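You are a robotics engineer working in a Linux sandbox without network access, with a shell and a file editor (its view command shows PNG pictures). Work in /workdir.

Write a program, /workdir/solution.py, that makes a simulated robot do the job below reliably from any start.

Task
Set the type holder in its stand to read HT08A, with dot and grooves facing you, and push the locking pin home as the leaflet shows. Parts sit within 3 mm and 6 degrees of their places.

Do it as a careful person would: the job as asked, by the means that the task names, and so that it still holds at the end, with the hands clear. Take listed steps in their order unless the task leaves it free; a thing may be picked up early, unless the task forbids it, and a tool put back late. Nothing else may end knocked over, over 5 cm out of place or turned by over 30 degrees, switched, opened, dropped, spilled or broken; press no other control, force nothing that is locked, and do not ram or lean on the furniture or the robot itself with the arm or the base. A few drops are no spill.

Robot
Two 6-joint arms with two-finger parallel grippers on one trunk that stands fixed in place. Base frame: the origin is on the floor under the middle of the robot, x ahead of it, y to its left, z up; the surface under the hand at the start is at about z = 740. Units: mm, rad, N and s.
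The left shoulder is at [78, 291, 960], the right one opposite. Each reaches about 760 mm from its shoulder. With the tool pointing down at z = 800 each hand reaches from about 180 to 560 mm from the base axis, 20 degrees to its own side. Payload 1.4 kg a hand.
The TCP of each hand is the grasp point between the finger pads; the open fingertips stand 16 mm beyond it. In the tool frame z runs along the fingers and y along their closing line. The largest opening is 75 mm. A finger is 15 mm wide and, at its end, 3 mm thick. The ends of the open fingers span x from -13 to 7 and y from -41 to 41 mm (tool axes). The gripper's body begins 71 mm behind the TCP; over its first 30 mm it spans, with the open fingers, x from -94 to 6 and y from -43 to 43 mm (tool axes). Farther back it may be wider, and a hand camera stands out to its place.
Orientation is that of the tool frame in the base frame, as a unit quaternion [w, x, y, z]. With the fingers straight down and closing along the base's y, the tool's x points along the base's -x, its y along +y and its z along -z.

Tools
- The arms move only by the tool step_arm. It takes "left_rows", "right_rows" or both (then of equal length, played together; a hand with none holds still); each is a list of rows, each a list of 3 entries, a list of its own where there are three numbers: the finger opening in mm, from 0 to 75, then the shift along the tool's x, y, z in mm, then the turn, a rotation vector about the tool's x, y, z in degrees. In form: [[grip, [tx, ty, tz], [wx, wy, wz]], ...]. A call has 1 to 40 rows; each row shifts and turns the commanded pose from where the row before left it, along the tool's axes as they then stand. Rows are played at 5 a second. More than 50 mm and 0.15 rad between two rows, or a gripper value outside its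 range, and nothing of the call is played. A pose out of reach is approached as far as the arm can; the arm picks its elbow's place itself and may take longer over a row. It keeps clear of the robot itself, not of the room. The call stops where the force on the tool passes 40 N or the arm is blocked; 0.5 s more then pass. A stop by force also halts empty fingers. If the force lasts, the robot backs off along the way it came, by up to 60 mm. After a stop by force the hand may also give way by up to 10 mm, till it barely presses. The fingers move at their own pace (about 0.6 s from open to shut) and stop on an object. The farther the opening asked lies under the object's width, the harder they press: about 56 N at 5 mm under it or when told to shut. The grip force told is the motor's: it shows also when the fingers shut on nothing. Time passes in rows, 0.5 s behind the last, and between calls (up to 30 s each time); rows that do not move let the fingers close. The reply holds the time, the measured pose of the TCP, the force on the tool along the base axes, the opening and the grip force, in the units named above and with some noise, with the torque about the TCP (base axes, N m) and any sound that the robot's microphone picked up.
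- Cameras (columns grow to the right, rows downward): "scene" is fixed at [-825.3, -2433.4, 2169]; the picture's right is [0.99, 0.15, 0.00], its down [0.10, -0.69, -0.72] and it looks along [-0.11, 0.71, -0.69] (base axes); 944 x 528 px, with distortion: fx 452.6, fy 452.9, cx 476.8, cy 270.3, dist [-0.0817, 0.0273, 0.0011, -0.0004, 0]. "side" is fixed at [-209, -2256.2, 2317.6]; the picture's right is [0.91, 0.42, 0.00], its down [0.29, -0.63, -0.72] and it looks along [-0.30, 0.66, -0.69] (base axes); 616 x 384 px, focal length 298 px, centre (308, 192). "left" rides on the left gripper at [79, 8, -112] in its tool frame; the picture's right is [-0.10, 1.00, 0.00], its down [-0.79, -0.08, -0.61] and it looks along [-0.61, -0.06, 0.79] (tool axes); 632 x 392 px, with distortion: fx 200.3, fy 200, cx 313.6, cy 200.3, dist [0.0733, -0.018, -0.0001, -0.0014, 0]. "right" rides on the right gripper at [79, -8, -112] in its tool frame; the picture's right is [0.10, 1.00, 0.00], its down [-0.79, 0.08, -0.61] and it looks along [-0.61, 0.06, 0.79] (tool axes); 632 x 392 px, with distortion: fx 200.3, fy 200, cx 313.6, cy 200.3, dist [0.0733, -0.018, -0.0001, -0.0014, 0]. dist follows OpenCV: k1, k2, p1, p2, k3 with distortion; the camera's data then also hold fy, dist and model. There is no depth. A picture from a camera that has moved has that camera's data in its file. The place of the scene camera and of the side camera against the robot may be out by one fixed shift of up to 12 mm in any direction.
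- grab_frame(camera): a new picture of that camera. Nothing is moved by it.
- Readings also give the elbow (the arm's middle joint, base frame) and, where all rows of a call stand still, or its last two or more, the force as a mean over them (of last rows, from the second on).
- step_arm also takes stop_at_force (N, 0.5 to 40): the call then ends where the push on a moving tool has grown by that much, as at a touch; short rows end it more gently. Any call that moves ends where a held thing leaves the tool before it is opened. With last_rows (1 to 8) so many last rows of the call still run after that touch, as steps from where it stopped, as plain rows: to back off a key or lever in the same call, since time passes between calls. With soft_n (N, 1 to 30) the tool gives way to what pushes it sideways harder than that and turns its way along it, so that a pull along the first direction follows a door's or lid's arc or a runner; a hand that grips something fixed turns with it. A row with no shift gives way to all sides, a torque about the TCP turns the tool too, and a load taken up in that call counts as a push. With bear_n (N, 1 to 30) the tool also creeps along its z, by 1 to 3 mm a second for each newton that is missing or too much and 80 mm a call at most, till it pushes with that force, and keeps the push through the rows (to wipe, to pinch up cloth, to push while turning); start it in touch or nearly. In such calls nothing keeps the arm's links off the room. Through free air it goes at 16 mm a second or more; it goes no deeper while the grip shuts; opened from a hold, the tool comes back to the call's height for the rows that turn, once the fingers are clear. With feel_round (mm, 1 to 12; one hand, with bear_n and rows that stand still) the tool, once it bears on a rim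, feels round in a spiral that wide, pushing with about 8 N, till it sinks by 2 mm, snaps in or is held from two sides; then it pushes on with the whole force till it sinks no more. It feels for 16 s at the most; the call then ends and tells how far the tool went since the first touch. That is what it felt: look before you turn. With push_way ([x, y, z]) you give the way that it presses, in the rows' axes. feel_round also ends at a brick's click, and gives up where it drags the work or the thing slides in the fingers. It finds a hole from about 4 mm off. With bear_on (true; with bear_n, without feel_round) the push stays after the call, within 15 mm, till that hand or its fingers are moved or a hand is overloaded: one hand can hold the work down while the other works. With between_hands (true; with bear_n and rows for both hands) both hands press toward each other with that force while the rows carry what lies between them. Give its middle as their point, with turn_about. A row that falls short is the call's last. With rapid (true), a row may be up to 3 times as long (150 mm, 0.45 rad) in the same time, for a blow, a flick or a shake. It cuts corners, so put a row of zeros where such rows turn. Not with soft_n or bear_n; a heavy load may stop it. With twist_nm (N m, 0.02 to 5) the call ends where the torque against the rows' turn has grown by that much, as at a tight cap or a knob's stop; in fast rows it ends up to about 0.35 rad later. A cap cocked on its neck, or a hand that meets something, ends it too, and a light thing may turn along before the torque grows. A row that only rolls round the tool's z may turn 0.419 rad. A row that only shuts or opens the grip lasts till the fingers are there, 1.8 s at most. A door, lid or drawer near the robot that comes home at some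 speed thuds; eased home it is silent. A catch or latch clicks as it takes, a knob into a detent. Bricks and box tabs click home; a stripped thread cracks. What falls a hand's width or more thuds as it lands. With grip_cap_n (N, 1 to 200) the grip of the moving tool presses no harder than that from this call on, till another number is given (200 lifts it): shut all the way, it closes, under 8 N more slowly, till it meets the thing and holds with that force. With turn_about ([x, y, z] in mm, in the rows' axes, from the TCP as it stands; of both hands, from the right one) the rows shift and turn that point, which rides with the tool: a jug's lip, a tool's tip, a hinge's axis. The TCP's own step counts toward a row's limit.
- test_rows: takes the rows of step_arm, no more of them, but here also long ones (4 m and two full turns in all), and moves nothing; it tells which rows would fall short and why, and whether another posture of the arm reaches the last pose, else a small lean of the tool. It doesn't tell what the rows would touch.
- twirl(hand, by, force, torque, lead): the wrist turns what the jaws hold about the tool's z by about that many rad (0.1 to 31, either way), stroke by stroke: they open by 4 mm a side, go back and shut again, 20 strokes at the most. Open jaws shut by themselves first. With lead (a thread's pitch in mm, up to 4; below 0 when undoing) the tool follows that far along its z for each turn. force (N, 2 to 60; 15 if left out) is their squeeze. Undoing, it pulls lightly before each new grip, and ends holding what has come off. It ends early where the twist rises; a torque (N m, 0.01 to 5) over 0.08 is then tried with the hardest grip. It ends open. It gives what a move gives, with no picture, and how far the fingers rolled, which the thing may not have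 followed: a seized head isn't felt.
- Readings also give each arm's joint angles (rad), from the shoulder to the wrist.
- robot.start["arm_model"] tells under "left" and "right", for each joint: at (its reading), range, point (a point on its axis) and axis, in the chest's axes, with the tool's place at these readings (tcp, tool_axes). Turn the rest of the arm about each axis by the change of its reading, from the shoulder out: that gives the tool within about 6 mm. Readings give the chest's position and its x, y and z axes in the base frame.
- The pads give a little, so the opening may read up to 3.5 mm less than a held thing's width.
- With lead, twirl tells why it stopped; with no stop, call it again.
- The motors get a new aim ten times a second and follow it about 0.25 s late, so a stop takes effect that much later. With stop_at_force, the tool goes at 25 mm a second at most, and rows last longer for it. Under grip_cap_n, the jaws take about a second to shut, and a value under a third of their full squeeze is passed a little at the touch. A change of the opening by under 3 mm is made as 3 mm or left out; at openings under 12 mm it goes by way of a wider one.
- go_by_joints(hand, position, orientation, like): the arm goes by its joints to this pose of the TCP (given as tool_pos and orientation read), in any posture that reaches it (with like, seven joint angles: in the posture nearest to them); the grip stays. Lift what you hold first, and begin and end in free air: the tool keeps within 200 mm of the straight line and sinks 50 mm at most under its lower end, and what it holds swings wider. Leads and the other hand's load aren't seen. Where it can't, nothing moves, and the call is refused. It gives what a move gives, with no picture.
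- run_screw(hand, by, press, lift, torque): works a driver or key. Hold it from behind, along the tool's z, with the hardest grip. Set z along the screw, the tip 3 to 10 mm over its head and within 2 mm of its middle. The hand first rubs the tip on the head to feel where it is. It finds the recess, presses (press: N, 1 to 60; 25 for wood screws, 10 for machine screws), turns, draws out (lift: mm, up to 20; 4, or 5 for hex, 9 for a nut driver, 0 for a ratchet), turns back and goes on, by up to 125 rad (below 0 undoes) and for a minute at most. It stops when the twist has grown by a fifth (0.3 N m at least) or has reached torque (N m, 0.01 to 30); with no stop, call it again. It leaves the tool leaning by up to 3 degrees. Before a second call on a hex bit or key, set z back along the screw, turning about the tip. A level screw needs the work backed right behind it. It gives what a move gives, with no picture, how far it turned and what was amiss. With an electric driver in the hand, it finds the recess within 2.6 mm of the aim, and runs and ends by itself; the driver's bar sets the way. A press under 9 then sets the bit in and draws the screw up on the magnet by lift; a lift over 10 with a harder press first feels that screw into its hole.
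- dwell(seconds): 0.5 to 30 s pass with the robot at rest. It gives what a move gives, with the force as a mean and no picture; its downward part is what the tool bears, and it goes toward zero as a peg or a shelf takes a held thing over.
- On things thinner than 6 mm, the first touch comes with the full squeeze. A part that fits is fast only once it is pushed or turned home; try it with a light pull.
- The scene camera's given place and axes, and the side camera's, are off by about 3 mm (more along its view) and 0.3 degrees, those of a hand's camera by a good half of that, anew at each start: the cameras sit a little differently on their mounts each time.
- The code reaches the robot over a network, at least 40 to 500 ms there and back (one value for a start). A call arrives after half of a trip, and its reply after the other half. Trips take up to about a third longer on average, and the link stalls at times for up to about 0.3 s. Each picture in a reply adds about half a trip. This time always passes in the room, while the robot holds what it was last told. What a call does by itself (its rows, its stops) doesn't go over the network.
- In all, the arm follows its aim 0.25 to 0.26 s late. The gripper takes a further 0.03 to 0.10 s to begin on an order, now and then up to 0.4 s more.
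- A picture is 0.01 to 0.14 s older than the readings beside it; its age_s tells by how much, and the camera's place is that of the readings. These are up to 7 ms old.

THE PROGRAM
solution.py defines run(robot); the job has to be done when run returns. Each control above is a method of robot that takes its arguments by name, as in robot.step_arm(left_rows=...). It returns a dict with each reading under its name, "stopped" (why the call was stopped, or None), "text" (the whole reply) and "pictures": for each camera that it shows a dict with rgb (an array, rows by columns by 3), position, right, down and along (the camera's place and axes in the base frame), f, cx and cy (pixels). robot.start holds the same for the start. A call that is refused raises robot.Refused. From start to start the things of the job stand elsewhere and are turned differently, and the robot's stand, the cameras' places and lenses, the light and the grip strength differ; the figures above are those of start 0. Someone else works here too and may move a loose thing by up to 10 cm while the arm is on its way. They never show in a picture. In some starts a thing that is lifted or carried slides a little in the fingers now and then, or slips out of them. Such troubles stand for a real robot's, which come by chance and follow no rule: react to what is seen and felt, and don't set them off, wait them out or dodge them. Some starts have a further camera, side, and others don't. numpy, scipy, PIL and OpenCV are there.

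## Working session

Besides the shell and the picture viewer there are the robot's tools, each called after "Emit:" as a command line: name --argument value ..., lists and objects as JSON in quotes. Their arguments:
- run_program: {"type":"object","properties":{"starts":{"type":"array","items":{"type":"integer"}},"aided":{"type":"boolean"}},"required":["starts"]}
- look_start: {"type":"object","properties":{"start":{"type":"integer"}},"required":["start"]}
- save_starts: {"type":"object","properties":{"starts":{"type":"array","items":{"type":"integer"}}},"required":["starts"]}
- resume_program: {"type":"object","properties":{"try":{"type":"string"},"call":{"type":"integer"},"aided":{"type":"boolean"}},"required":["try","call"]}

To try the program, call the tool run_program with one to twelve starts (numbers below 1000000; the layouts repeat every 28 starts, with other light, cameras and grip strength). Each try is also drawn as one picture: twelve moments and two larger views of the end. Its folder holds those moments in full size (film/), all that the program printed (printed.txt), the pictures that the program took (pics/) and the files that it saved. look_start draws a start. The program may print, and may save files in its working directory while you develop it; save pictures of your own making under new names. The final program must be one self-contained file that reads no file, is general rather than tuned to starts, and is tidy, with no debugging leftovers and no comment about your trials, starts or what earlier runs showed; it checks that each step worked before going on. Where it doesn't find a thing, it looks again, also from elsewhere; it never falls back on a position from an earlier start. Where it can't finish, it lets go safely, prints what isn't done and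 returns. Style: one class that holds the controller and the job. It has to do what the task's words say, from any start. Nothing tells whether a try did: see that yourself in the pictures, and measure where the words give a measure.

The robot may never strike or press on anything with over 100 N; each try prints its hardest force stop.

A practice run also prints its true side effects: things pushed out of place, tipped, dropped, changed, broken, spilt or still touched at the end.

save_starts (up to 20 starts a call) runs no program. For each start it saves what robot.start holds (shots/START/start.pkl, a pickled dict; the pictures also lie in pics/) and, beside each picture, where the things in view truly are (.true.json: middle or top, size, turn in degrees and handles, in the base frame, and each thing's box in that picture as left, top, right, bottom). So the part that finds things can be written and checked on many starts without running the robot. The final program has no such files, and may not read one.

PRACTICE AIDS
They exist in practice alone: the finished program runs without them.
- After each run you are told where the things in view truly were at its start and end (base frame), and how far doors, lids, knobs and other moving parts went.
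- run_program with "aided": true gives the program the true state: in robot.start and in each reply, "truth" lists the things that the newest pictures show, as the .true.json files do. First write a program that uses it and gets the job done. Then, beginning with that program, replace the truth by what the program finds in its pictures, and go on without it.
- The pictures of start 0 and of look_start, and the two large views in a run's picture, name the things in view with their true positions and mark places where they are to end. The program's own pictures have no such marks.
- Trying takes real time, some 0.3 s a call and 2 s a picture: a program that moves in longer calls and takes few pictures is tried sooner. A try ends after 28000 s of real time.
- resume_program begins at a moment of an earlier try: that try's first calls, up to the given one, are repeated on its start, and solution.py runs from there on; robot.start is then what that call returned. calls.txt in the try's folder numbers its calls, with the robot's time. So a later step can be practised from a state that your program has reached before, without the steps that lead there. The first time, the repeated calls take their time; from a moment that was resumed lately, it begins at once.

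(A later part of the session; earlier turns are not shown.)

```bash
cd /workdir && cat src/e_room.py src/f_read.py | cut -c1-220
```

```text
# ---------------------------------------------------------------- what stands on the table

TALLEST = 835.0
LEAFLET_SLOPE = 1.8
CELL = 4.0
CORNER = np.array([140.0, -360.0, TABLE + 2])
GRID = (145, 215, 21)
VOXELS = (CORNER + CELL * lattice(*map(np.arange, GRID))).astype(np.float32)
COLUMNS = VOXELS.reshape(GRID + (3,))[:, :, 0, :2]


def voxel_pixels(view):
    """The voxels that a view sees from near enough, and the number of the pixel of each."""
    if not hasattr(view, "voxels"):
        pose = view.pose.astype(np.float32)
        near = np.flatnonzero(norm(VOXELS - pose[:3, 3]) < 520)
        u, v = np.round(project(Record(lens=view.lens, pose=pose), VOXELS[near])).astype(np.int32).T
        inside = (u >= 0) & (u < view.lens.size[0]) & (v >= 0) & (v < view.lens.size[1])
        near, pixels = near[inside].astype(np.int32), (v * view.lens.size[0] + u)[inside]
        shown = view.clear.ravel()[pixels] > 0
        view.voxels = near[shown], pixels[shown]
    return view.voxels


def vote(views, known=()):
    """For each kind of pixel, in how many views each voxel lies on it."""
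    votes = np.zeros((8, len(VOXELS)), np.uint8)
    for view in views:
        voxels, pixels = voxel_pixels(view)
        kinds = np.where(silhouette(view, known, 2) & (view.kinds != BARE), KNOWN, view.kinds)
        votes[kinds.ravel()[pixels], voxels] += 1
    return votes.reshape((8,) + GRID).astype(np.float32)


def at_voxels(volume, P, order=0):
    index = np.moveaxis((P - CORNER) / CELL, -1, 0)
    return ndimage.map_coordinates(volume, index, order=order, mode="nearest")


def hull(votes):
    """The share of the views that don't see through each voxel, and the table's extent."""
    seen = votes.sum(axis=0)
    through = votes[BARE] + votes[WOOD] * (VOXELS[:, 2].reshape(GRID) > TABLE + 18) + 0.3 * votes[KNOWN]
    solid = 1 - through / (seen - 0.7 * votes[KNOWN] + 1e-3)
    bare = erode((votes[BARE][..., 0] > 0.5 * seen[..., 0]) | (votes[WOOD][..., 4] > 0.5 * seen[..., 4]), 3)
    labels = ndimage.label(bare)[0]
    bare = np.pad(labels == np.bincount(labels[labels > 0], minlength=2).argmax(), 20)
    closed = ndimage.distance_transform_edt(ndimage.distance_transform_edt(~bare) < 14) > 12
    extent = ndimage.binary_fill_holes(closed)[20:-20, 20:-20]
    count = np.cumsum(extent, axis=1)
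    return solid, extent | (count > 0) & (count < count[:, -1:]) & (COLUMNS[..., 0] < 400)  # the front rim is straight


def inside_things(things, margin):
    inside = np.zeros(len(VOXELS), bool)
    for thing in things:
        near = np.flatnonzero(norm(VOXELS - thing.pose[:3, 3].astype(np.float32)) < thing.shape.radius + margin)
        inside[near] |= box_distance(apply(inv(thing.pose), VOXELS[near]), thing.shape.boxes) < margin
    return inside.reshape(GRID)


def map_room(views, things, stand):
    """What is in the way besides the known things: low clutter, the leaflets and the wall."""
    solid, extent = hull(vote(views, things))
    filled = (solid > 0.83) | inside_things(things, 0)
    layers = np.argmax(np.pad(np.cumsum(np.where(filled, 1, -1.5), axis=2), ((0, 0), (0, 0), (1, 0))), axis=2)
    x, y = COLUMNS[..., 0], COLUMNS[..., 1]
    free = extent & (layers < 3)
    wall = np.median(np.max(y * free, axis=1)[free.any(axis=1)])
    front = np.median(x[free.argmax(axis=0), 0][free.any(axis=0)])
    before_table = (np.cumsum(free, axis=0) == 0) & (x < front + 25)
    layers[before_table | (y > wall - 12) | inside_things(things, 6).any(axis=2)] = 0
    unseen_top, behind_stand = layers == GRID[2], x > stand.pose[0, 3] + 90
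    leaflets = 3 + LEAFLET_SLOPE * np.cumsum(unseen_top & behind_stand, axis=0)
    least = np.where(behind_stand & (y > stand.pose[1, 3] - 240), 0, GRID[2] + 3)
    layers = np.where(unseen_top, np.maximum(leaflets, least), layers)
    return clear_room(Record(layers=layers, wall=wall, table=erode(extent & ~before_table, 3) > 0), ())


def clear_room(room, things):
    """Takes out of the map what has turned out to be these things."""
    room.layers = ndimage.grey_opening(room.layers * ~inside_things(things, 8).any(axis=2), 2)
    distance = CELL * (ndimage.distance_transform_edt(np.arange(52) >= room.layers[..., None]) - 0.5)
    room.distance = distance.astype(np.float32)
    return room


def room_distance(room, P):
    """The table, being flat and at a known height, counts as 3 mm lower."""
    return np.minimum(at_voxels(room.distance, P, 1), np.minimum(P[..., 2] - TABLE + 3, room.wall - P[..., 1]))


# ---------------------------------------------------------------- searching for the parts

def edge_score(edges, poses, views, level):
    """How well the edges lie on those of the pictures at each pose."""
    poses, edges = poses.astype(np.float32), edges.astype(np.float32)
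    total, count = np.zeros(len(poses)), np.zeros(len(poses))
    for view in views:
        near = np.flatnonzero(lookup(view.clear, project(view, poses[:, :3, 3]))
                              * (norm(poses[:, :3, 3] - view.pose[:3, 3]) < 450))
        if len(near):
            seen = inv(view.pose).astype(np.float32) @ poses[near]
            uv = to_pixels(view.lens, apply(seen, edges[:, 0]))
            along = doubled(to_pixels(view.lens, apply(seen, edges[:, 0] + edges[:, 1])) - uv)
            shown = facing(edges, -np.einsum("nji,nj->ni", seen[:, :3, :3], seen[:, :3, 3])) * lookup(view.clear, uv)
            total[near] += np.sum(np.sum(sample(view.fields[level], uv) * along, axis=2) * shown, axis=1)
            count[near] += shown.sum(axis=1)
    return total / (count + 0.4 * len(edges))


def distinct(poses, scores, count, reach, gap):
    """The best poses that differ by gap at the points in reach."""
    order = np.argsort(-scores)[:200 * count]
    marks, kept = apply(poses[order], reach).reshape(len(order), -1), []
    open_ = np.ones(len(order), bool)
    while open_.any() and len(kept) < count:
        kept.append(open_.argmax())
        open_ &= norm(marks - marks[kept[-1]]) > gap
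    return poses[order[kept]]


def climb(edges, poses, views, rounds, turning=(1, 1, 1), tries=40):
    """Shakes each pose towards a better score, by (mm, degrees, blur level) a round."""
    random = np.random.default_rng(0)
    for move, degrees, level in rounds:
        x = random.normal(size=(len(poses), tries, 6)) * np.r_[[move] * 3, np.radians(degrees) * np.array(turning)]
        x[:, 0] = 0
        shaken = np.repeat(poses[:, None], tries, axis=1)
        shaken[..., :3, 3] += x[..., :3]
        shaken[..., :3, :3] = (Rotation.from_rotvec(x[..., 3:].reshape(-1, 3)).as_matrix()
                               .reshape(x.shape[:2] + (3, 3)) @ shaken[..., :3, :3])
        scores = edge_score(edges, shaken.reshape(-1, 4, 4), views, level).reshape(-1, tries)
        poses = shaken[np.arange(len(poses)), scores.argmax(axis=1)]
    return poses, scores.max(axis=1)


def pointing(step, lowest=0, highest=90):
    """Frames whose x axes cover a band of the sphere, with their y axes level."""
    return np.concatenate([rz(np.linspace(0, 360, max(1, round(360 * np.cos(np.radians(up)) / step)), endpoint=False))
                           @ ry(-up) for up in np.arange(lowest, highest + 1, step)])


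def views_of(views, point, reach=450):
    return [view for view in views
            if norm(view.pose[:3, 3] - point) < reach and lookup(view.clear, project(view, point[None]))[0]]


def sunk(thing, others):
    """How deep a thing's pose puts it into the table or into other things."""
    P = apply(thing.pose, thing.shape.skin)
    return max([TABLE - P[:, 2].min()] + [-box_distance(apply(inv(o.pose), P), o.shape.boxes).min() for o in others])


def come_to_rest(thing, views, others):
    """Lays a part that is nearly flat on the table or on another thing exactly there; gives whether it is."""
    up = max(np.vstack([thing.pose[:3, :3].T, -thing.pose[:3, :3].T]), key=lambda axis: axis[2])
    pose = twisted(thing.pose, np.r_[0, 0, 0, np.cross(up, EZ)])
    lowest, steps = apply(pose, thing.shape.skin)[:, 2].min(), np.arange(7, -7, -0.25)
    plumb = np.r_[apply(pose, thing.shape.centre)[:2], lowest] + np.outer(steps, EZ)
    solid = plumb[:, 2] < TABLE
    for other in others:
        solid |= box_distance(apply(inv(other.pose), plumb), other.shape.boxes) < 0
    if up[2] < 0.96 or solid.argmax() == 0:
        return False
    flat = refit(sighting(detailed(thing), shift(z=steps[solid.argmax()]) @ pose), views_of(views, pose[:3, 3]), RESTING,
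                 others=others, reaches=(3, 2, 1.5, 1.5))
    if flat.agreement < thing.agreement - 0.1:
        return False
    thing.pose = flat.pose
    return True


def best_fit(shape, poses, views, prior=LOOSE, others=()):
    fits = [refit(sighting(shape, pose), views_of(views, pose[:3, 3]), prior, others=others,
                  reaches=(3, 2, 2, 1.5, 1.5)) for pose in poses]
    for thing in fits:
        thing.agreement -= 0.04 * max(sunk(thing, others) - 3.5, 0)
    return max(fits, key=lambda thing: (thing.agreement - 0.33) * np.sqrt(thing.samples), default=None)


def find_fixture(shape, views, solid, extent, turn, others=()):
    """Finds a thing that stands on the table, turned by up to so many degrees from facing the robot."""
    low, high = max(shape.boxes, key=lambda box: box[1, 2] * np.prod(box[1] - box[0]))
    inner = (low + high) / 2 + (high - low) * lattice((-0.35, 0, 0.35), (-0.3, 0.3), (-0.2, 0.25))
    places = shift(*COLUMNS[extent].T, TABLE) @ rz(-90)
    places = places[np.sum(at_voxels(solid * ~inside_things(others, 0), apply(places, inner)) < 0.6, axis=1) < 2]
    if not len(places):
        return None
    poses = (places[:, None] @ rz(np.arange(-turn, turn + 1, 5))).reshape(-1, 4, 4)
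    poses = distinct(poses, edge_score(shape.edges[::6], poses, views, 1), 8, np.zeros((1, 3)), 10)
    poses, scores = climb(shape.edges[::2], poses, views, [(1.5, 2, 1), (1, 1, 0), (0.5, 0.5, 0)], (0, 0, 1))
    return best_fit(shape, poses[np.argsort(-scores)[:3]], views, spread(3, (0.2, 0.2, 5)), others)


def line_field(views, where):
    """For each voxel a matrix T, such that d T d tells how well the views show an edge along d."""
    field, count = np.zeros((len(VOXELS), 3, 3), np.float32), np.full(len(VOXELS), 1, np.float32)
    for view in views:
        voxels = voxel_pixels(view)[0]
        voxels = voxels[where.ravel()[voxels]]
        uv = project(view, VOXELS[voxels])
        J = np.stack([project(view, VOXELS[voxels] + d) - uv for d in np.eye(3)], axis=2)
        J /= norm(J.reshape(-1, 6))[:, None, None] / np.sqrt(2) + 1e-6
        c, s = sample(view.fields[1], uv).T
        field[voxels] += np.swapaxes(J, 1, 2) @ np.moveaxis([[c, s], [s, -c]], 2, 0) @ J
        count[voxels] += 1
    return field.reshape(-1, 9) / count[:, None]


def voxel_steps(P):
    return np.round(P / CELL).astype(int) @ [GRID[1] * GRID[2], GRID[2], 1]


def red_dot(pose, views, others):
    """Evidence that the holder's dot is where this pose has it; below 0 if it is seen not to be."""
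    dot, evidence = apply(pose, lattice((-2, 2), [-13.5], (-13, -9))), 0.0
    for view in views:
        toward = view.pose[:3, 3] - dot[0]
        weight = np.clip(-2 * unit(toward) @ pose[:3, 1] - 0.3, 0, 1) * in_sight(view, dot, others).all()
        warm = sample(view.hue[..., 0], project(view, np.vstack([dot, dot + 14 * pose[:3, 0], dot - 14 * pose[:3, 0]])))
        evidence += weight * (norm(toward) < 450) * np.clip(4 * (warm[:4].mean() - np.median(warm[4:])) - 0.8, -0.5, 1)
    return evidence


def turn_to_dot(holder, views, others):
    poses = [holder.pose, holder.pose @ rz(180)]
    evidence = [red_dot(pose, views, others) for pose in poses]
    holder.pose, holder.sure = poses[np.argmax(evidence)], abs(evidence[0] - evidence[1]) > 0.45
    return holder


def find_holder(views, solid, extent, others):
    solid = np.clip((solid - 0.5) / 0.3, 0, 1) * ~inside_things(others, 1) * extent[..., None]
    core = ndimage.uniform_filter(solid, 5)
    field = line_field(views, ndimage.maximum_filter(core, 9) > 0.5)
    core = core.ravel()
    centres = np.flatnonzero((core > 0.55) & (VOXELS[:, 2] > TABLE + 11) & (VOXELS[:, 2] < TABLE + 68))
    rolls, rails = rx(np.arange(0, 90, 15)), lattice(np.linspace(-40, 40, 7), (-13.5, 13.5), (-13.5, 13.5))
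    poses, merits = [np.zeros((0, 4, 4))], []
    for axis in pointing(7):
        d = axis[:3, 0]
        full = centres[(np.abs(VOXELS[centres, 2] - TABLE - 45) < 41 - 40 * d[2]) | (d[2] > 0.9)]
        full = full[core.take(full[:, None] + voxel_steps(np.outer((-34, -17, 17, 34), d)), mode="clip").min(axis=1) > 0.5]
        lines = field @ np.outer(d, d).ravel().astype(np.float32)
        merit = lines.take(full[:, None, None] + voxel_steps(apply(axis @ rolls, rails)), mode="clip").mean(axis=2)
        order = np.argsort(-merit.max(axis=1))
        best = order[np.unique(np.round(VOXELS[full[order], :2] / 24) @ [100, 1], return_index=True)[1]]
        poses.append(shift(*VOXELS[full[best]].T) @ axis @ rolls[merit[best].argmax(axis=1)])
        merits += list(merit[best].max(axis=1))
    if not merits:
        return []
    poses, merits = np.concatenate(poses), np.array(merits)
    cells = np.round(poses[:, :2, 3] / 60) @ [100, 1]
    poses = np.concatenate([distinct(poses[cells == cell], merits[cells == cell], 4, np.outer((-40, 40), EX), 16)
                            for cell in np.unique(cells) if merits[cells == cell].max() > 0.45 * merits.max()])
    prism = box_edges(-HEAD_HALF, HEAD_HALF, gap=13)
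    poses, scores = climb(prism, poses, views, [(2, 4, 1), (1.5, 3, 1), (1, 2, 1), (1, 2, 0), (0.6, 1, 0)])
    poses = distinct(poses, scores, 20, np.outer((-40, 40), EX), 6)
    poses = (poses[:, None] @ rx(np.arange(0, 360, 90)) @ shift(z=13.5)).reshape(-1, 4, 4)
    poses = poses[apply(poses, HOLDER.skin)[..., 2].min(axis=1) > TABLE - 9]
    poses = poses[np.argsort(-edge_score(HOLDER.edges, poses, views, 0))[:8]]
    poses, scores = climb(HOLDER.edges[::2], poses, views, [(1.5, 1.5, 0), (0.7, 0.7, 0)])
    holder = best_fit(HOLDER, poses[np.argsort(-scores)[:5]], views, others=others)
    holder.name = "holder"
    return [turn_to_dot(holder, views, others)]


def find_pin(views, votes, extent, others):
    brass = ndimage.gaussian_filter(votes[BRASS] / (votes.sum(axis=0) + 1), 0.7) * extent[..., None]
    brass[inside_things(others, 2)] = 0
    found = []
    for _ in range(3):
        if brass.max() < 0.12:
            break
        head = VOXELS[brass.argmax()]
        brass[(norm(VOXELS - head) < 25).reshape(GRID)] = 0
        poses = shift(*head) @ pointing(3, -30, 30) @ shift(-PIN_HEAD / 2)
        rod = edge((-84, 0, 0), (-1, 0, 0), EZ, -EZ, gap=5)
        poses = poses[apply(poses, rod[:1, 0])[:, 0, 2] > TABLE - 4]
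        poses = distinct(poses, edge_score(rod, poses, views, 1), 3, rod[:1, 0], 12)
        poses, _ = climb(rod, poses, views, [(1.5, 1.5, 1), (1, 1, 1)])
        found.append(best_fit(PIN, poses, views, others=others))
        found[-1].name, found[-1].sure = "pin", True
    return sorted(found, key=lambda thing: thing.agreement)[-1:]


# ---------------------------------------------------------------- reading the types

WORD = "HT08A"
READABLE = 18
PEN = 1.05  # half the width of a stroke


def oval(y, wide, high):
    angles = np.linspace(0, 2 * np.pi, 17)
    return list(zip(wide * np.cos(angles), y + high * np.sin(angles)))


STROKES = {"H": [[(-3.2, -4.4), (-3.2, 4.4)], [(3.2, -4.4), (3.2, 4.4)], [(-3.2, 0), (3.2, 0)]],
           "T": [[(-3.5, 4.3), (3.5, 4.3)], [(0, 4.3), (0, -4.4)]],
           "0": [oval(0, 2.8, 4.4)],
           "8": [oval(2.3, 2.2, 2.1), oval(-2.1, 2.6, 2.3)],
           "A": [[(-4.1, -4.3), (0, 4.5), (4.1, -4.3)], [(-2.7, -1.5), (2.7, -1.5)]],
           "V": [[(-3.7, 4.5), (0, -4.4), (3.7, 4.5)]],
           "M": [[(-3.8, -4.4), (-3.8, 4.4), (0, -0.5), (3.8, 4.4), (3.8, -4.4)]],
           "X": [[(-3.9, -4.4), (3.9, 4.4)], [(-3.9, 4.4), (3.9, -4.4)]]}
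LETTERS = "".join(STROKES)
TYPE_TURNS = (rx((0, 180))[:, None] @ rz((0, 90, 180, 270))).reshape(-1, 4, 4)
LETTER_FACES = (shift(z=21.5), shift(0, -7, 8) @ rx(90))
FACE = lattice(*[np.arange(-12, 12) + 0.5] * 2, [0]).reshape(24, 24, 3) * 0.8


def segments(letter):
    return [(np.r_[a, 0], np.r_[b, 0]) for stroke in STROKES[letter] for a, b in zip(stroke, stroke[1:])]


def ink_distance(letter, P):
    return cKDTree(np.vstack([spaced(a, b, 0.3) for a, b in segments(letter)])).query(P)[0] - PEN


def letter_edges(letter):
    """The outlines of a type's letters, on its top and its front."""
    edges = []
    for a, b in segments(letter):
        count = round(norm(b - a) / 1.2) or 1
        for out in np.outer((-1, 1), np.cross(EZ, unit(b - a))):
            edges += [[a + (b - a) * (k + 0.5) / count + PEN * out, unit(b - a), EZ, EZ, out] for k in range(count)]
    edges = np.array(edges)
    edges = edges[ink_distance(letter, edges[:, 0] + 0.3 * edges[:, 4]) > 0.25]
    return np.vstack([edges @ face[:3, :3].T + np.outer(np.eye(5)[0], face[:3, 3]) for face in LETTER_FACES])


def face_patterns():
    """The spectra of the letters and of what lies beyond each side of their face."""
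    patterns = [np.clip(0.5 - ink_distance(letter, FACE) / 0.8, 0, 1) for letter in LETTERS]
    patterns += [np.clip(0.5 + (side * FACE[..., k] - 7) / 0.8, 0, 1) for k in (0, 1) for side in (-1, 1)]
    return np.fft.rfft2(np.pad(patterns, ((0, 0), (8, 8), (8, 8)), mode="edge"))


PATTERNS = face_patterns()
LETTERED = {letter: make_shape([TYPE.edges, letter_edges(letter)], TYPE.boxes) for letter in LETTERS}


def detailed(thing):
    """A thing's shape with all the edges that are known of it."""
    return LETTERED[thing.name] if thing.shape is TYPE and thing.sure else thing.shape


def read_face(view, face, others):
    """Evidence for each letter on a face, against its being blank."""
    corners = apply(face, lattice((-5, 5), (-5, 5), [0.5]))
    if unit(view.pose[:3, 3] - face[:3, 3]) @ face[:3, 2] < 0.25 or not in_sight(view, corners, others).all():
        return np.zeros(len(LETTERS))
    uv = project(view, apply(face, FACE))
    J = np.stack([uv[13, 12] - uv[12, 12], uv[12, 13] - uv[12, 12]], axis=1)
    waves = np.stack(np.meshgrid(np.fft.fftfreq(40), np.fft.rfftfreq(40), indexing="ij"), axis=-1)
    fading = np.exp(-0.5 * (2 * np.pi * 0.75 * norm(waves @ np.linalg.inv(J))) ** 2)
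    patterns = np.fft.irfft2(PATTERNS * fading)[:, 12:28, 12:28].reshape(len(PATTERNS), -1)
    nudges = lattice(*[np.arange(-3, 4) * 0.4] * 2)
    seen = sample(view.grey, uv[4:20, 4:20].reshape(-1, 2) + nudges[:, None], cv2.INTER_CUBIC)
    plain = np.linalg.qr(np.c_[patterns[len(LETTERS):].T, np.ones(256)])[0]
    letters, seen = (A - A @ plain @ plain.T for A in (patterns[:len(LETTERS)], seen))
    overlap, power = seen @ letters.T, np.sum(letters ** 2, axis=1)
    contrast = np.maximum(overlap / power, 0.3)
    total = np.sum(seen ** 2, axis=1, keepdims=True) + 256 * 0.02 ** 2
    left = 1 - (2 * contrast * overlap - contrast ** 2 * power) / total
    details = min(256 * abs(np.linalg.det(J)), 200) / 15
    return np.max(-details * np.log(left) - 0.6 * norm(nudges)[:, None] ** 2, axis=0)


def read_view(view, pose, others):
    """Evidence for each way round of a type at a pose, and each letter."""
    return np.array([sum(read_face(view, pose @ turn @ face, others) for face in LETTER_FACES) for turn in TYPE_TURNS])


def read_type(thing, evidence, others):
    """Adds evidence to what is known of a type, and turns its pose so that its letters are on top and in front."""
    tally = thing.tally + evidence + np.zeros((len(TYPE_TURNS), len(LETTERS)))
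    taken = [other.name for other in others if other.sure]
    scores = tally - [8 * (letter in taken) for letter in LETTERS]
    turn, letter = np.unravel_index(scores.argmax(), scores.shape)
    thing.pose, thing.name, thing.evidence = thing.pose @ TYPE_TURNS[turn], LETTERS[letter], scores.max()
    thing.tally = tally[angle_between((TYPE_TURNS[turn] @ TYPE_TURNS)[:, None], TYPE_TURNS).argmin(axis=1)]
    thing.sure = thing.evidence > max(READABLE, np.sort(scores.ravel())[-2] + 9)


def as_shown(thing, view, others):
    """A thing as one picture shows it, which may be a little out of place."""
    return refit(sighting(thing.shape, thing.pose), [view], spread(2, 0.5), across_view(view, thing.pose[:3, 3], 4), others,
                 reaches=(2, 1.5, 1.5), wobble=0.01)


def type_poses(seed, black, views):
    """Likely poses of a type that covers the seed: standing, lying or leaning."""
    steps = np.arange(-3, 4) * 2.5
    spots, along = seed[:2] + lattice(steps, steps), shift(z=np.arange(-16, 17, 4))
    families = [(shift(*spots.T, TABLE + 21.5 + floor), range(0, 90, 15), 2) for floor in (0, PLATE)]
    families += [(shift(*spots[::2].T, TABLE + 7)[:, None, None] @ pointing(10, 0, 0)[:18, None] @ ry(90) @ along, [0], 3),
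                 (shift(*(seed + lattice(*[steps[1:-1]] * 3)[::2]).T)[:, None, None] @ pointing(15)[:, None] @ ry(90) @ along,
                  range(0, 90, 30), 4)]
    shell = np.array([(15 * np.cos(a), 15 * np.sin(a), z) for z in (-12, 0, 12) for a in np.arange(6) + 0.5])
    likely = []
    for poses, rolls, count in families:
        poses = poses.reshape(-1, 4, 4)
        line = apply(poses, np.outer(np.linspace(-17, 17, 5), EZ))
        fill = at_voxels(black, line, 1).mean(axis=1) - (line[..., 2].min(axis=1) < TABLE + 2)
        poses, fill = poses[np.argsort(-fill)[:1500]], np.sort(fill)[::-1][:1500]
        fill -= 0.4 * at_voxels(black, apply(poses, shell), 1).mean(axis=1)
        poses = distinct(poses, fill, 150 // len(rolls), np.outer((-20, 20), EZ), 3)
        poses = (poses[:, None] @ rz(rolls)).reshape(-1, 4, 4)
        likely.append(distinct(poses, edge_score(TYPE.edges[::4], poses, views, 1), count, TYPE.skin[::12], 14))
    poses, scores = climb(TYPE.edges[::3], np.concatenate(likely), views, [(1.2, 4, 1), (1, 3, 0), (0.6, 2, 0)], tries=25)
    return distinct(poses, scores, 3, np.outer((-20, 20), EZ), 4)


def find_types(views, votes, region, others, tries=26):
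    """Everything in the region that may be a type, best first."""
    black = votes[BLACK] / (votes.sum(axis=0) + 0.5) * region * ~inside_things(others, 1)
    peaks, found = ndimage.gaussian_filter(black, 1), []
    for _ in range(tries):
        if peaks.max() < 0.35:
            break
        seed = VOXELS[peaks.argmax()]
        peaks[(norm(VOXELS - seed) < 12).reshape(GRID)] = 0
        near, known = views_of(views, seed), [*others, *(thing for thing in found if thing.evidence > READABLE)]
        fits = [refit(sighting(TYPE, pose), near, others=known, reaches=(3, 2, 1.5, 1.5))
                for pose in type_poses(seed, ndimage.gaussian_filter(black, 0.6), near)]
        for thing in fits:
            read_type(thing, sum(read_view(view, thing.pose, known) for view in near), known)
        found.append(max(fits, key=merit))
        peaks[inside_things(found[-1:], 6)] = 0
        black[inside_things(found[-1:], 2)] *= found[-1].evidence < READABLE
    found.sort(key=merit, reverse=True)
    solid = [other for other in others if other.shape is TYPE or other.shape is HOLDER]
    return [thing for i, thing in enumerate(found)
            if all(overlap(thing, other) < (0.15 if other.shape is TYPE else 0.5) for other in found[:i] + solid)]


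def merit(thing):
    return thing.evidence + 100 * thing.agreement


def overlap(thing, other):
    inner = lattice((-4, 4), (-4, 4), (-18, -9, 0, 9, 18))
    return np.mean(box_distance(apply(inv(other.pose) @ thing.pose, inner), other.shape.boxes) < 0)
```

```bash
cd /workdir && python3 - <<'E'
import re,ast
src=open('dev/sol.py').read()
tree=ast.parse(src)
names=set()
for n in ast.walk(tree):
    if isinstance(n,(ast.FunctionDef,ast.ClassDef)): names.add(n.name)
    elif isinstance(n,ast.Name) and isinstance(n.ctx,ast.Store): names.add(n.id)
    elif isinstance(n,ast.Attribute) and isinstance(n.ctx,ast.Store): names.add(n.attr)
    elif isinstance(n,ast.alias): names.add(n.asname or n.name)
    elif isinstance(n,ast.keyword) and n.arg: names.add(n.arg)
    elif isinstance(n,ast.arg): names.add(n.arg)
loads={n.id for n in ast.walk(tree) if isinstance(n,ast.Name) and isinstance(n.ctx,ast.Load)}|{n.attr for n in ast.walk(tree) if isinstance(n,ast.Attribute) and isinstance(n.ctx,ast.Load)}
print(sorted(names-loads))
import collections
print(collections.Counter(len(l)//5*5 for l in src.split('\n') if len(l)>115))
E
grep -n "rays(\|at_height\|\.tool\b[^(]" src/*.py | head; python3 --version; cat dev/drops.py
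```

```text
['PIN_HEAD_RADIUS', 'UNSEEN', '_', '__init__', 'at_height', 'camera', 'default', 'endpoint', 'indexing', 'initial', 'keepdims', 'maxsize', 'minlength', 'mode', 'return_index', 'reverse', 'run']
Counter({115: 33, 120: 21, 125: 8, 130: 1})
src/a_geom.py:38:    x, y, z = np.broadcast_arrays(x, y, z)
src/b_cam.py:36:def to_rays(lens, uv):
src/b_cam.py:44:def rays(view, uv):
src/b_cam.py:45:    return unit(to_rays(view.lens, uv) @ view.pose[:3, :3].T)
src/b_cam.py:48:def at_height(view, uv, z):
src/b_cam.py:49:    d = rays(view, uv)
src/b_cam.py:108:    view.tool = frames[6]
src/b_cam.py:109:    view.pose = view.tool @ true_mount(arm)
Python 3.13.15
import sys; sys.path.insert(0,'/workdir/dev')
from dbg import *
from multiprocessing import Pool
def scene(s):
    F=sorted(glob.glob(f'/workdir/dev/ck/run/{s}_*.pkl'),key=os.path.getmtime,reverse=True)
    for f in F:
        try: j=ckpt(s,float(f.split('_')[-1][:-4]))
        except Exception: continue
        if len(j.fixed) in (3,4) and not any(a.held for a in j.arms.values()): return j
def drop(j,rng):
    O=j.others()
    while True:
        p=j.stand.pose[:3,3]+[rng.normal()*55,rng.normal()*55,0]; best=None
        yaw=rng.uniform(0,360); 
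        for pitch in range(-45,46,3):
            R=shift(p[0],p[1],0)@rz(yaw)@rx(90+pitch)@rz(0)
            Z=np.arange(TABLE+6,TABLE+50,.5); P=apply(shift(z=Z)@R,TYPE.skin)
            d=P[...,2].min(1)-TABLE
            for o in O: d=np.minimum(d,box_distance(apply(inv(o.pose),P),o.shape.boxes).min(1))
            ok=np.flatnonzero(d>-.3)
            if len(ok) and (best is None or Z[ok[0]]<best[0]): best=Z[ok[0]],shift(z=Z[ok[0]])@R
        if best and best[0]<TABLE+26 and room_distance(j.room,apply(best[1],TYPE.skin)).min()>0: return best[1]@rz(90*rng.integers(4))
def test(s):
    j=scene(s); rng=np.random.default_rng(s); out=[]
    for a in j.arms.values(): a.limits[2,0]=.25
    j.failures=[]
    for k in range(30):
        T=sighting(TYPE,drop(j,rng),'8'); T.sure=True; j.things.append(T); ok=None
        for sk in SK:
            if any(np.isfinite(j.access(h,T,T.pose,TYPE.grasps,sk)[0]).any() for h in HANDS): ok=sk; break
        out.append((s,ok,T.pose,inv(j.stand.pose)@T.pose)); j.things.remove(T)
    return out
SK=[(0,0)]+SKEWS[0]+SKEWS[1]
if __name__=='__main__':
    R=sum(Pool(2).map(test,[13,5,7,9,10,12,2]),[]); pickle.dump(R,open('/tmp/drops.pkl','wb'))
    from collections import Counter; print(Counter(r[1] for r in R))
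    for s,ok,P,Q in R:
        if ok is None: print(s,Q[:3,3].round(),Q[:3,2].round(1))
```

```bash
cd /workdir && wc -l src/*.py && cat src/q_job.py
```

```text
   205 src/a_geom.py
   218 src/b_cam.py
   129 src/c_hand.py
   287 src/d_shape.py
   287 src/e_room.py
   161 src/f_read.py
   150 src/g_hold.py
   315 src/m_ctrl.py
   163 src/n_find.py
   134 src/p_plan.py
   430 src/q_job.py
  2479 total

    # ------------------------------------------------------------ handling

    def check_place(self, hand, thing, reach):
        """Makes sure from the hand's camera that a part still lies about where it was; gives its pose by the arm's reckoning."""
        view, before = self.look(hand), thing.pose
        refit(thing, [view], spread((2, 2, 0.4), (0.4, 0.4, 3)), across_view(view, before[:3, 3], reach) * [1, 1, 0],
              self.others(thing), reaches=(3, 2, 1.5, 1.5), wobble=0.2)
        if thing.samples < 25:
            thing.pose = before
        elif thing.agreement < 0.33 or norm(thing.pose[:3, 3] - before[:3, 3]) > reach + 2:
            thing.pose = before
            self.lose(thing)
            raise Trouble(f"the {title(thing.name)} is not where it was")
        return view.reckoned @ inv(view.pose) @ thing.pose

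    def grasp(self, thing, step):
        hand, arm = step.hand, self.arms[step.hand]
        tool = askew(thing.pose @ step.grasp, step.skew)
        way = way_up(tool)
        self.move(hand, self.raised(hand, tool, way), [tool])
        tool = askew(self.check_place(hand, thing, 9) @ step.grasp, step.skew)
        arm.grip = step.opening
        self.straight(hand, moved(tool, 28 * way), 14)
        tool = askew(self.check_place(hand, thing, 4) @ step.grasp, step.skew)
        self.straight(hand, moved(tool, 3 * way), 6)
        self.settle(hand, moved(tool, 3 * way))
        self.straight(hand, moved(tool, -thing.shape.sink * way), 2)
        self.set_grip(hand, 0)
        arm.held, arm.stops, thing.grip, thing.lifted = thing, 0, inv(step.grasp), True
        self.check_hold(hand)

    def check_hold(self, hand):
        thing = self.arms[hand].held
        if not -3.5 < self.opening(hand) - span(thing.shape, inv(thing.grip)) < 1.5:
            self.arms[hand].held = None
            self.lose(thing)
            raise Trouble(f"the {title(thing.name)} is not in the grip")

    def lose(self, thing):
        if self.parts.get(thing.name) is thing or thing.lifted:
            self.last_seen[thing.name if thing.sure else None] = thing.pose[:3, 3]
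        self.forget(thing)

    def two_views(self, hand, points, axis, anchored):
        """This hand's picture, and so many from the other hand that the points show from two sides of an axis."""
        held, views, eyes = [arm.held for arm in self.arms.values() if arm.held], [], []
        for k in range(3):
            across = unit(np.cross(axis, eyes[-1] if eyes else EZ))
            view = self.look_at(other_hand(hand), points, lambda sights: np.abs(sights @ across)) if k else self.look(hand)
            if view is None:
                break
            view.trusted = not anchored or anchor(view, self.fixed, self.others(*self.fixed) + held)
            views.append(view)
            if view.trusted and in_sight(view, np.array(points), ()).any():
                eyes.append(unit(view.pose[:3, 3] - np.mean(points, axis=0)))
            if len(eyes) == 2:
                break
        return views

    def measure_grip(self, hand, points, axis, anchored, again=False):
        """Finds how the part sits in the hand; gives its pose in the tool as the arm reckons it."""
        thing = self.arms[hand].held
        self.check_hold(hand)
        views, others, shape = self.two_views(hand, points, axis, anchored), self.others(), detailed(thing)
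        tool, blind = views[0].pose @ inv(true_mount(self.arms[hand])), not views[0].trusted and len(views) > 2
        views, side_views = views[blind:], views[1:]

        def fitted(pose, move, turn, *rounds):
            seen = sighting(shape, pose)
            for reaches in rounds:
                refit(seen, views, spread(3 if blind else move, turn, tool), others=others, reaches=reaches,
                      wobble=0.3 if anchored else 0.8)
            return seen

        slid = thing.shape.slides @ thing.grip
        slid = tool @ slid[box_distance(apply(inv(slid), [PAD * EZ])[:, 0], shape.boxes) < 7]
        poses = distinct(slid, edge_score(shape.sketch, slid, fit_for(shape, views), 1), 10, shape.boxes[0], 5)
        fits = [fitted(pose, (3, 0.7, 3), (0.7, 4, 0.7), (4, 3, 2, 2, 1.5), (2, 1.5, 1.5))
                for pose in [tool @ thing.grip, *poses]]
        if again:
            fits[0] = fitted(tool @ thing.grip, (1, 0.5, 1), (0.5, 1, 0.5), (2, 2, 1.5, 1.5))
        merits = np.array([fit.agreement for fit in fits]) * (shape is not PIN or bool(side_views))
        if shape is PIN:  # its pitch doesn't show to the hand's own camera
            merits += edge_score(shape.sketch, np.array([fit.pose for fit in fits]), fit_for(shape, side_views), 1)
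        merits[0] += 0.16 if again else 0.05
        best = fits[merits.argmax()]
        thing.pose, thing.agreement = best.pose, best.agreement
        thing.grip = inv(tool) @ best.pose
        return inv(self.tool(hand)) @ best.pose

    def let_go(self, hand):
        arm = self.arms[hand]
        thing, arm.held = arm.held, None
        self.follow(hand, [self.tool(hand)])
        self.set_grip(hand, span(thing.shape, inv(thing.grip)) + 9)
        self.rise(hand)
        self.set_grip(hand, 75)

    def set_down(self, hand, thing, rest):
        self.move(hand, self.raised(hand, rest @ inv(thing.grip)), [rest @ inv(thing.grip)])
        self.check_hold(hand)
        self.straight(hand, shift(z=25) @ rest @ inv(thing.grip), 12)
        tool = rest @ inv(self.measure_grip(hand, [apply(thing.pose, thing.shape.centre) - 10 * EZ], EZ, False))
        if not self.access(hand, thing, rest, inv(thing.grip)[None], held=True)[0][0] < np.inf:
            return self.rise(hand)
        self.straight(hand, shift(z=3) @ tool, 6)
        self.settle(hand, shift(z=3) @ tool)
        for depth in range(2, 20, 4):
            self.straight(hand, shift(z=-depth) @ tool, 2)
            if self.tool(hand)[2, 3] > tool[2, 3] - depth + 2:
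                break
        self.let_go(hand)
        thing.pose = rest
        self.rested.append((thing.name, rest))

    def lay_down(self, hand):
        """Lays what a hand holds on an open place, however it sits in the grip."""
        thing, load = self.arms[hand].held, self.load(hand)
        places, prices = self.open_places(thing)
        tools = (places[:, None] @ OUTLOOKS).reshape(-1, 4, 4)
        tools = shift(z=TABLE + 2 - apply(tools, np.vstack([HAND_CORNERS, load]))[..., 2].min(axis=1)) @ tools
        heights = apply(tools @ thing.grip, [thing.shape.centre])[:, 0, 2]
        ups = np.array([rest[2, :3] for rest, _ in thing.shape.rests])
        upright = np.max((tools @ thing.grip)[:, 2, :3] @ ups.T, axis=1)
        costs = self.effort(hand, tools) + heights / 3 - 9 * upright + np.repeat(prices, len(OUTLOOKS))
        some = np.argsort(costs)[:300]
        tool = tools[some[np.argmin(costs[some] + crowding(self.clearance(hand, tools[some], load=load)))]]
        with self.risking(hand, tool):
            self.move(hand, self.raised(hand, tool), [tool])
            self.straight(hand, tool, 5)
            self.let_go(hand)
        self.lose(thing)

    def lead_in(self, hand, thing, seat, grip):
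        """Leans the part into the hole's mouth, rubs it to the far wall, sets it upright and lowers it.

        Gives whether it went in."""
        def tool(height, aside=0.0, lean=0.0):
            return seat_pose(seat, height, aside, lean) @ inv(grip)

        def lead(*stops):
            """A stop holds the rows to it, height, aside, lean, press, sideways force and that force's turn."""
            rows = np.vstack([np.linspace(a[1:], b[1:], b[0] + 1)[1:] for a, b in zip(stops, stops[1:])])
            forces = rows[:, 4:5] * (rz(rows[:, 5])[:, :3, :3] @ unit(seat.low)) - np.outer(rows[:, 3], EZ)
            self.follow(hand, [tool(*row[:3]) for row in rows], forces @ seat.hole[:3, :3].T, apply(grip @ seat.foot, seat.low))
            return apply(inv(seat.hole) @ self.tool(hand) @ grip @ seat.foot, seat.low) - seat.low

        arm, bias, lean, press, slide = self.arms[hand], -seat.bias, seat.lean, seat.press, seat.slide
        self.straight(hand, tool(3, bias, lean), 2)
        self.settle(hand, tool(3, bias, lean), 0.7)
        rim = lead((0, 3, bias, lean, 0, 0, 0), (4, -2, bias, lean, press, 0, 0), (1, -2, bias, lean, press, 0, 0))[2] - 1
        arm.goal = solve_joints(arm, tool(rim, bias, lean))[0]
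        rubbing = [(3, rim, 0, lean, seat.keep, slide, turn) for turn in (0, 50, -50, 50, -50, 0)]
        upright, entered = (8, rim - 3, 0, 0, press, slide / 2, 0), (3, -11, 0, 0, press, slide / 4, 0)
        lead((0, rim, bias, lean, seat.keep, 0, 0), *rubbing)
        at = lead(rubbing[-1], upright)
        if at[2] > -2 or norm(at[:2]) > 7 or lead(upright, entered)[2] > -6.5:
            return False
        depths = np.linspace(seat.least, seat.depth, 9)
        room = self.clearance(hand, np.array([seat_pose(seat, -depth) for depth in depths]) @ inv(thing.grip))
        depth = depths[np.flatnonzero(np.r_[room[1:] < 1.5, True])[0]]
        push = seat.push if depth == seat.depth else press
        lead(entered, (int(depth / 4), -depth, 0, 0, press, 0, 0), (3, -depth, 0, 0, push, 0, 0))
        return True

    def find_bore(self, hand, seat, grip):
        """Pokes round the bore's mouth with the pin's tip; gives the grip as it is then seen in the bore, or None."""
        probe = PROBES[sum(name == "pin" for name, _ in self.misses) % len(PROBES)]
        for down, aside in (0 * probe, probe, -probe):
            outside, inside = (seat.hole @ shift(down, aside, height) @ inv(grip @ seat.foot) for height in (5, -19))
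            self.straight(hand, outside, 6)
            self.settle(hand, outside)
            self.straight(hand, inside, 3, hold=3)
            if (inv(seat.hole) @ self.tool(hand) @ grip @ seat.foot)[2, 3] < -11:
                grip = self.measure_grip(hand, apply(seat.hole, np.outer((3, 12), EZ)), seat.hole[:3, 2], True)
                tip = inv(seat.hole) @ self.arms[hand].held.pose @ seat.foot
                return grip if tip[2, 3] < -6 and norm(apply(tip, -tip[2, 3] * EZ)[:2]) < 5 else None
            self.straight(hand, outside, 6)
        return None

    def drive(self, hand, seat, grip):
        """Pushes the pin along the bore and firmly home. Where it sticks, its tip is swung round."""
        def tip():
            return inv(seat.hole) @ self.tool(hand) @ grip @ seat.foot

        def push(depths, force, swings=np.eye(4)):
            poses = mouth @ swings @ shift(z=-np.array(depths)) @ inv(grip @ seat.foot)
            self.follow(hand, poses, -force * seat.hole[:3, 2], grip[:3, 3])

        depth, forces = -tip()[2, 3], [7, 5, 3]
        mouth = seat.hole @ shift(*apply(tip(), depth * EZ)[:2])
        while depth < seat.depth and forces:
            depths = spaced(depth, min(depth + 16, seat.depth + 2), 4)[1:]
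            push(depths, 0)
            depth = depths[-1]
            if -tip()[2, 3] < min(depth - 4, seat.depth - 8):
                push([2 - tip()[2, 3]], forces.pop(), SWINGS)
                depth = -tip()[2, 3]
        for force in np.linspace(0, seat.push, 4)[1:]:
            push([depth], force)

    def insert(self, hand, thing, seat):
        axis, mouth, grip = seat.hole[:3, 2], seat.hole[:3, 3], thing.grip

        def tool(height, aside=0.0, lean=seat.lean):
            return seat_pose(seat, height, aside, lean) @ inv(grip)

        self.move(hand, self.raised(hand, tool(seat.hover, 2)), [tool(0), tool(-seat.least, 0, 0)])
        for height, aside in ((seat.hover, 2), (6, -seat.bias / 2)):
            self.check_hold(hand)
            self.straight(hand, tool(height, aside), 8)
            grip = self.measure_grip(hand, [mouth + 2 * axis, apply(thing.pose @ seat.foot, -EZ)], axis, True,
                                     height < seat.hover)
            if not self.seating(hand, thing, seat, inv(thing.grip)[None], True)[0] < np.inf:
                return self.rise(hand)
        self.give_way(hand, [tool(0), tool(-seat.least - 30, 0, 0), shift(z=50) @ tool(-seat.least, 0, 0)])
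        entered = False
        try:
            if thing.shape is PIN:
                seen = self.find_bore(hand, seat, grip)
                entered, grip = seen is not None, grip if seen is None else seen
            else:
                entered = self.lead_in(hand, thing, seat, grip)
        finally:
            if not entered:
                self.straight(hand, tool(seat.hover), 6)
        if not entered:
            self.misses.append((thing.name, seat.index))
            raise Trouble(f"the {title(thing.name)} didn't go in")
        self.finish(hand, thing, seat, grip)

    def finish(self, hand, thing, seat, grip):
        """Takes a part that has entered its seat home, lets go of it and checks it."""
        try:
            if thing.shape is PIN:
                self.drive(hand, seat, grip)
        finally:
            self.let_go(hand)
        self.check_seat(thing, seat, [self.look(hand)])

    def check_seat(self, thing, seat, views):
        """Measures from the front how far a part stands out of its seat. If it is home, it counts as fixed."""
        axis, home, others = seat.hole[:3, 2], seat_pose(seat, -seat.depth), self.others(thing)
        thing.pose = home
        for side in (0, -0.6, 0.6):
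            front = self.look_from([seat.hole[:3, 3] + 8 * axis], unit(self.stand.pose[:3, :3] @ [side, -1, 0.7]))
            views = views + [front] * bool(front)
            seen = [view for view in views if anchor(view, self.fixed, self.others(*self.fixed))]
            thing.pose = home
            refit(thing, seen, spread((0.7, 0.7, 4), 1.2, seat.hole), np.outer(np.arange(-1, seat.depth + 3, 0.7), axis),
                  others, reaches=(2, 2, 1.5, 1.5), wobble=0.3)
            proud = (thing.pose[:3, 3] - home[:3, 3]) @ axis
            if thing.agreement > 0.36 and proud < 1.5:
                break
        if thing.agreement < 0.36:
            self.lose(thing)
            raise Trouble(f"the {title(thing.name)} isn't seen in its place")
        if thing.shape is TYPE:
            read = sighting(TYPE, thing.pose)
            read_type(read, sum(read_view(view, thing.pose, others) for view in seen), others)
            if read.sure and (read.name != thing.name or angle_between(read.pose, home) > 45):
                self.forget(thing)
                self.things.append(read)
                self.enrol(read)
                raise Trouble(f"the slot for {thing.name} reads wrong")
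        if proud > 1.8:
            raise Trouble(f"the {title(thing.name)} isn't home")
        self.fixed.append(thing)

    # ------------------------------------------------------------ the job

    def seats(self, name):
        seats = holder_seats(self.stand.pose)
        if name != "holder":
            holder = self.parts["holder"].pose if self.done("holder") else seat_pose(seats[0], -seats[0].depth)
            seats = pin_seats(holder) if name == "pin" else type_seats(holder, WORD.index(name))
        for index, seat in enumerate(seats):
            seat.index, seat.cost = index, seat.cost + self.misses.count((name, index))
        return seats

    def best_plan(self, thing, seats, only):
        """The plan for a part; one with a skew grip if there is none, or if grips have failed here."""
        step, bearer = self.plan(thing, seats, only, 0), self.holding(thing)
        failures = sum(norm(tool[:3, 3] - thing.pose[:3, 3]) < thing.shape.reach + 15 for _, tool in self.failures)
        if bearer or only == "seat" or step and failures < 2:
            return step
        return self.plan(thing, seats, only, 12)

    def carry(self, thing, seats, only=None):
        """One carry of a part: to its seat or to an open place, as the plan has it. Gives whether there was a way."""
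        step = self.best_plan(thing, seats, only)
        if step is None and (self.holding(thing) or only != "seat" and self.shifted.count(thing.name) < 4):
            self.shifted.append(thing.name)
            step = self.best_plan(thing, (), "rest")
        if step:
            self.perform(thing, step, only == "seat")
        return bool(step)

    def perform(self, thing, step, entered):
        if not self.holding(thing):
            with self.risking(step.hand, askew(thing.pose @ step.grasp, step.skew)):
                self.grasp(thing, step)
                if entered:
                    return self.finish(step.hand, thing, step.seat, thing.grip)
                self.rise(step.hand)
                self.check_hold(step.hand)
        if step.seat:
            with self.risking(step.hand, seat_pose(step.seat, -step.seat.least) @ step.grasp):
                self.insert(step.hand, thing, step.seat)
        elif step.rest is None:
            self.lay_down(step.hand)
        else:
            with self.risking(step.hand, step.rest @ step.grasp):
                self.set_down(step.hand, thing, step.rest)

    @contextmanager
    def risking(self, hand, tool):
        """If a step fails, later plans shun its tool pose."""
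        self.failures.append((hand, tool))
        yield
        self.failures.pop()

    def put_aside(self, thing):
        return self.carry(thing, self.seats(thing.name) if thing.sure and thing.name in ORDER else (), "rest")

    def make_room(self, part, boxes, pose, gap):
        """Puts aside the nearest other loose part of the job within a gap of some boxes; gives whether there was one."""
        things = [thing for thing in self.others(part, *self.fixed) if thing.name in ORDER]
        gaps = [box_distance(apply(inv(pose) @ thing.pose, thing.shape.skin), boxes).min() for thing in things]
        for i in np.argsort(gaps):
            if gaps[i] < gap and self.shifted.count(things[i].name) < 4:
                self.shifted.append(things[i].name)
                if self.put_aside(things[i]):
                    return True
        return False

    def done(self, name):
        return self.parts.get(name) in self.fixed

    def unread(self):
        return [thing for thing in self.things if thing.shape is TYPE and self.parts.get(thing.name) is not thing]

    def find(self, name):
        """One more effort to find a part: where it was last seen, among unread types, or all over the table."""
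        shape = {"holder": HOLDER, "pin": PIN}.get(name, TYPE)
        unread = self.unread() if shape is TYPE else []
        fresh = [thing for thing in unread if not thing.inspected]
        loose = [thing for thing in unread if thing.pose[2, 3] < TABLE + 19 or set(LETTERS) - set(WORD) <= set(self.parts)]
        if name in self.last_seen or None in self.last_seen:
            point = self.last_seen.pop(name if name in self.last_seen else None)
            self.search(shape, self.look_round(point), self.area & (norm(COLUMNS - point[:2]) < 190))
        elif fresh:
            self.inspect(max(fresh, key=merit))
        elif loose:
            thing = max(loose, key=merit)
            thing.inspected = False
            self.carry(thing, self.seats(name), "rest")
        else:
            self.surveys.append(name)
            count = self.surveys.count(name)
            self.search(shape, self.survey((10 + 8 * count) * (-1) ** count), dilate(self.area, 8 * count - 7) > 0)

    def advance(self, name):
        """The next thing to be done for a part."""
        thing, seats = self.parts.get(name), self.seats(name)
        for arm in self.arms.values():
            if arm.held:
                return self.carry(thing, seats) if arm.held is thing else self.put_aside(arm.held)
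        if thing is None:
            return self.find(name)
        if not thing.sure and not self.inspect(thing):
            if self.parts.get(name) is not thing:
                return None
            only = "rest"
        else:
            boxes, gap = (HOLDER.hiding, 38) if name == "holder" else (thing.shape.boxes, 8)
            if self.make_room(thing, boxes, seat_pose(seats[0], -seats[0].depth), gap):
                return None
            head = apply(inv(seats[0].hole), thing.pose[:3, 3])
            only = "seat" if name == "pin" and norm(head[:2] - [2.5, 0]) < 10 and -5 < head[2] < PIN_SHAFT else None
        if not self.carry(thing, seats, only) and not self.make_room(thing, thing.shape.boxes, thing.pose, 90):
            self.lose(thing)
            raise Trouble(f"no way to grip the {title(name)}")

    def recover(self):
        """Brings both hands up clear, open unless they still hold a part that isn't caught fast."""
        for hand, arm in self.arms.items():
            if arm.held and arm.stops > 1:
                thing, arm.held = arm.held, None
                self.lose(thing)
            try:
                if arm.held:
                    self.check_hold(hand)
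                    self.rise(hand)
            except Trouble as trouble:
                print(trouble)
            if not arm.held and arm.grip < 75:
                self.set_grip(hand, max(arm.grip, 24, self.opening(hand) + 9))
                self.rise(hand)
                self.set_grip(hand, 75)

    def attempt(self, action, *arguments):
        """Does an action; after a mishap it tells of it and gets the hands clear."""
        try:
            return action(*arguments)
        except (Trouble, self.robot.Refused, ValueError, IndexError) as mishap:
            print(mishap)
            if action != self.recover:
                self.attempt(self.recover)

    def work(self):
        self.attempt(self.take_stock)
        for name in ORDER if self.room else ():
            for _ in range(60):
                if not self.done(name) and (name in self.parts or self.surveys.count(name) < 6):
                    self.attempt(self.advance, name)
            if not self.done(name):
                break
        for hand, arm in self.arms.items():
            for _ in range(2):
                if arm.held:
                    self.attempt(self.put_aside, arm.held)
            self.attempt(self.park, hand)
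        missing = [title(name) for name in ORDER if not self.done(name)]
        print("Not in place: " + ", ".join(missing) if missing else f"The holder reads {WORD} and is locked.")


def run(robot):
    TypeSetter(robot).work()
```

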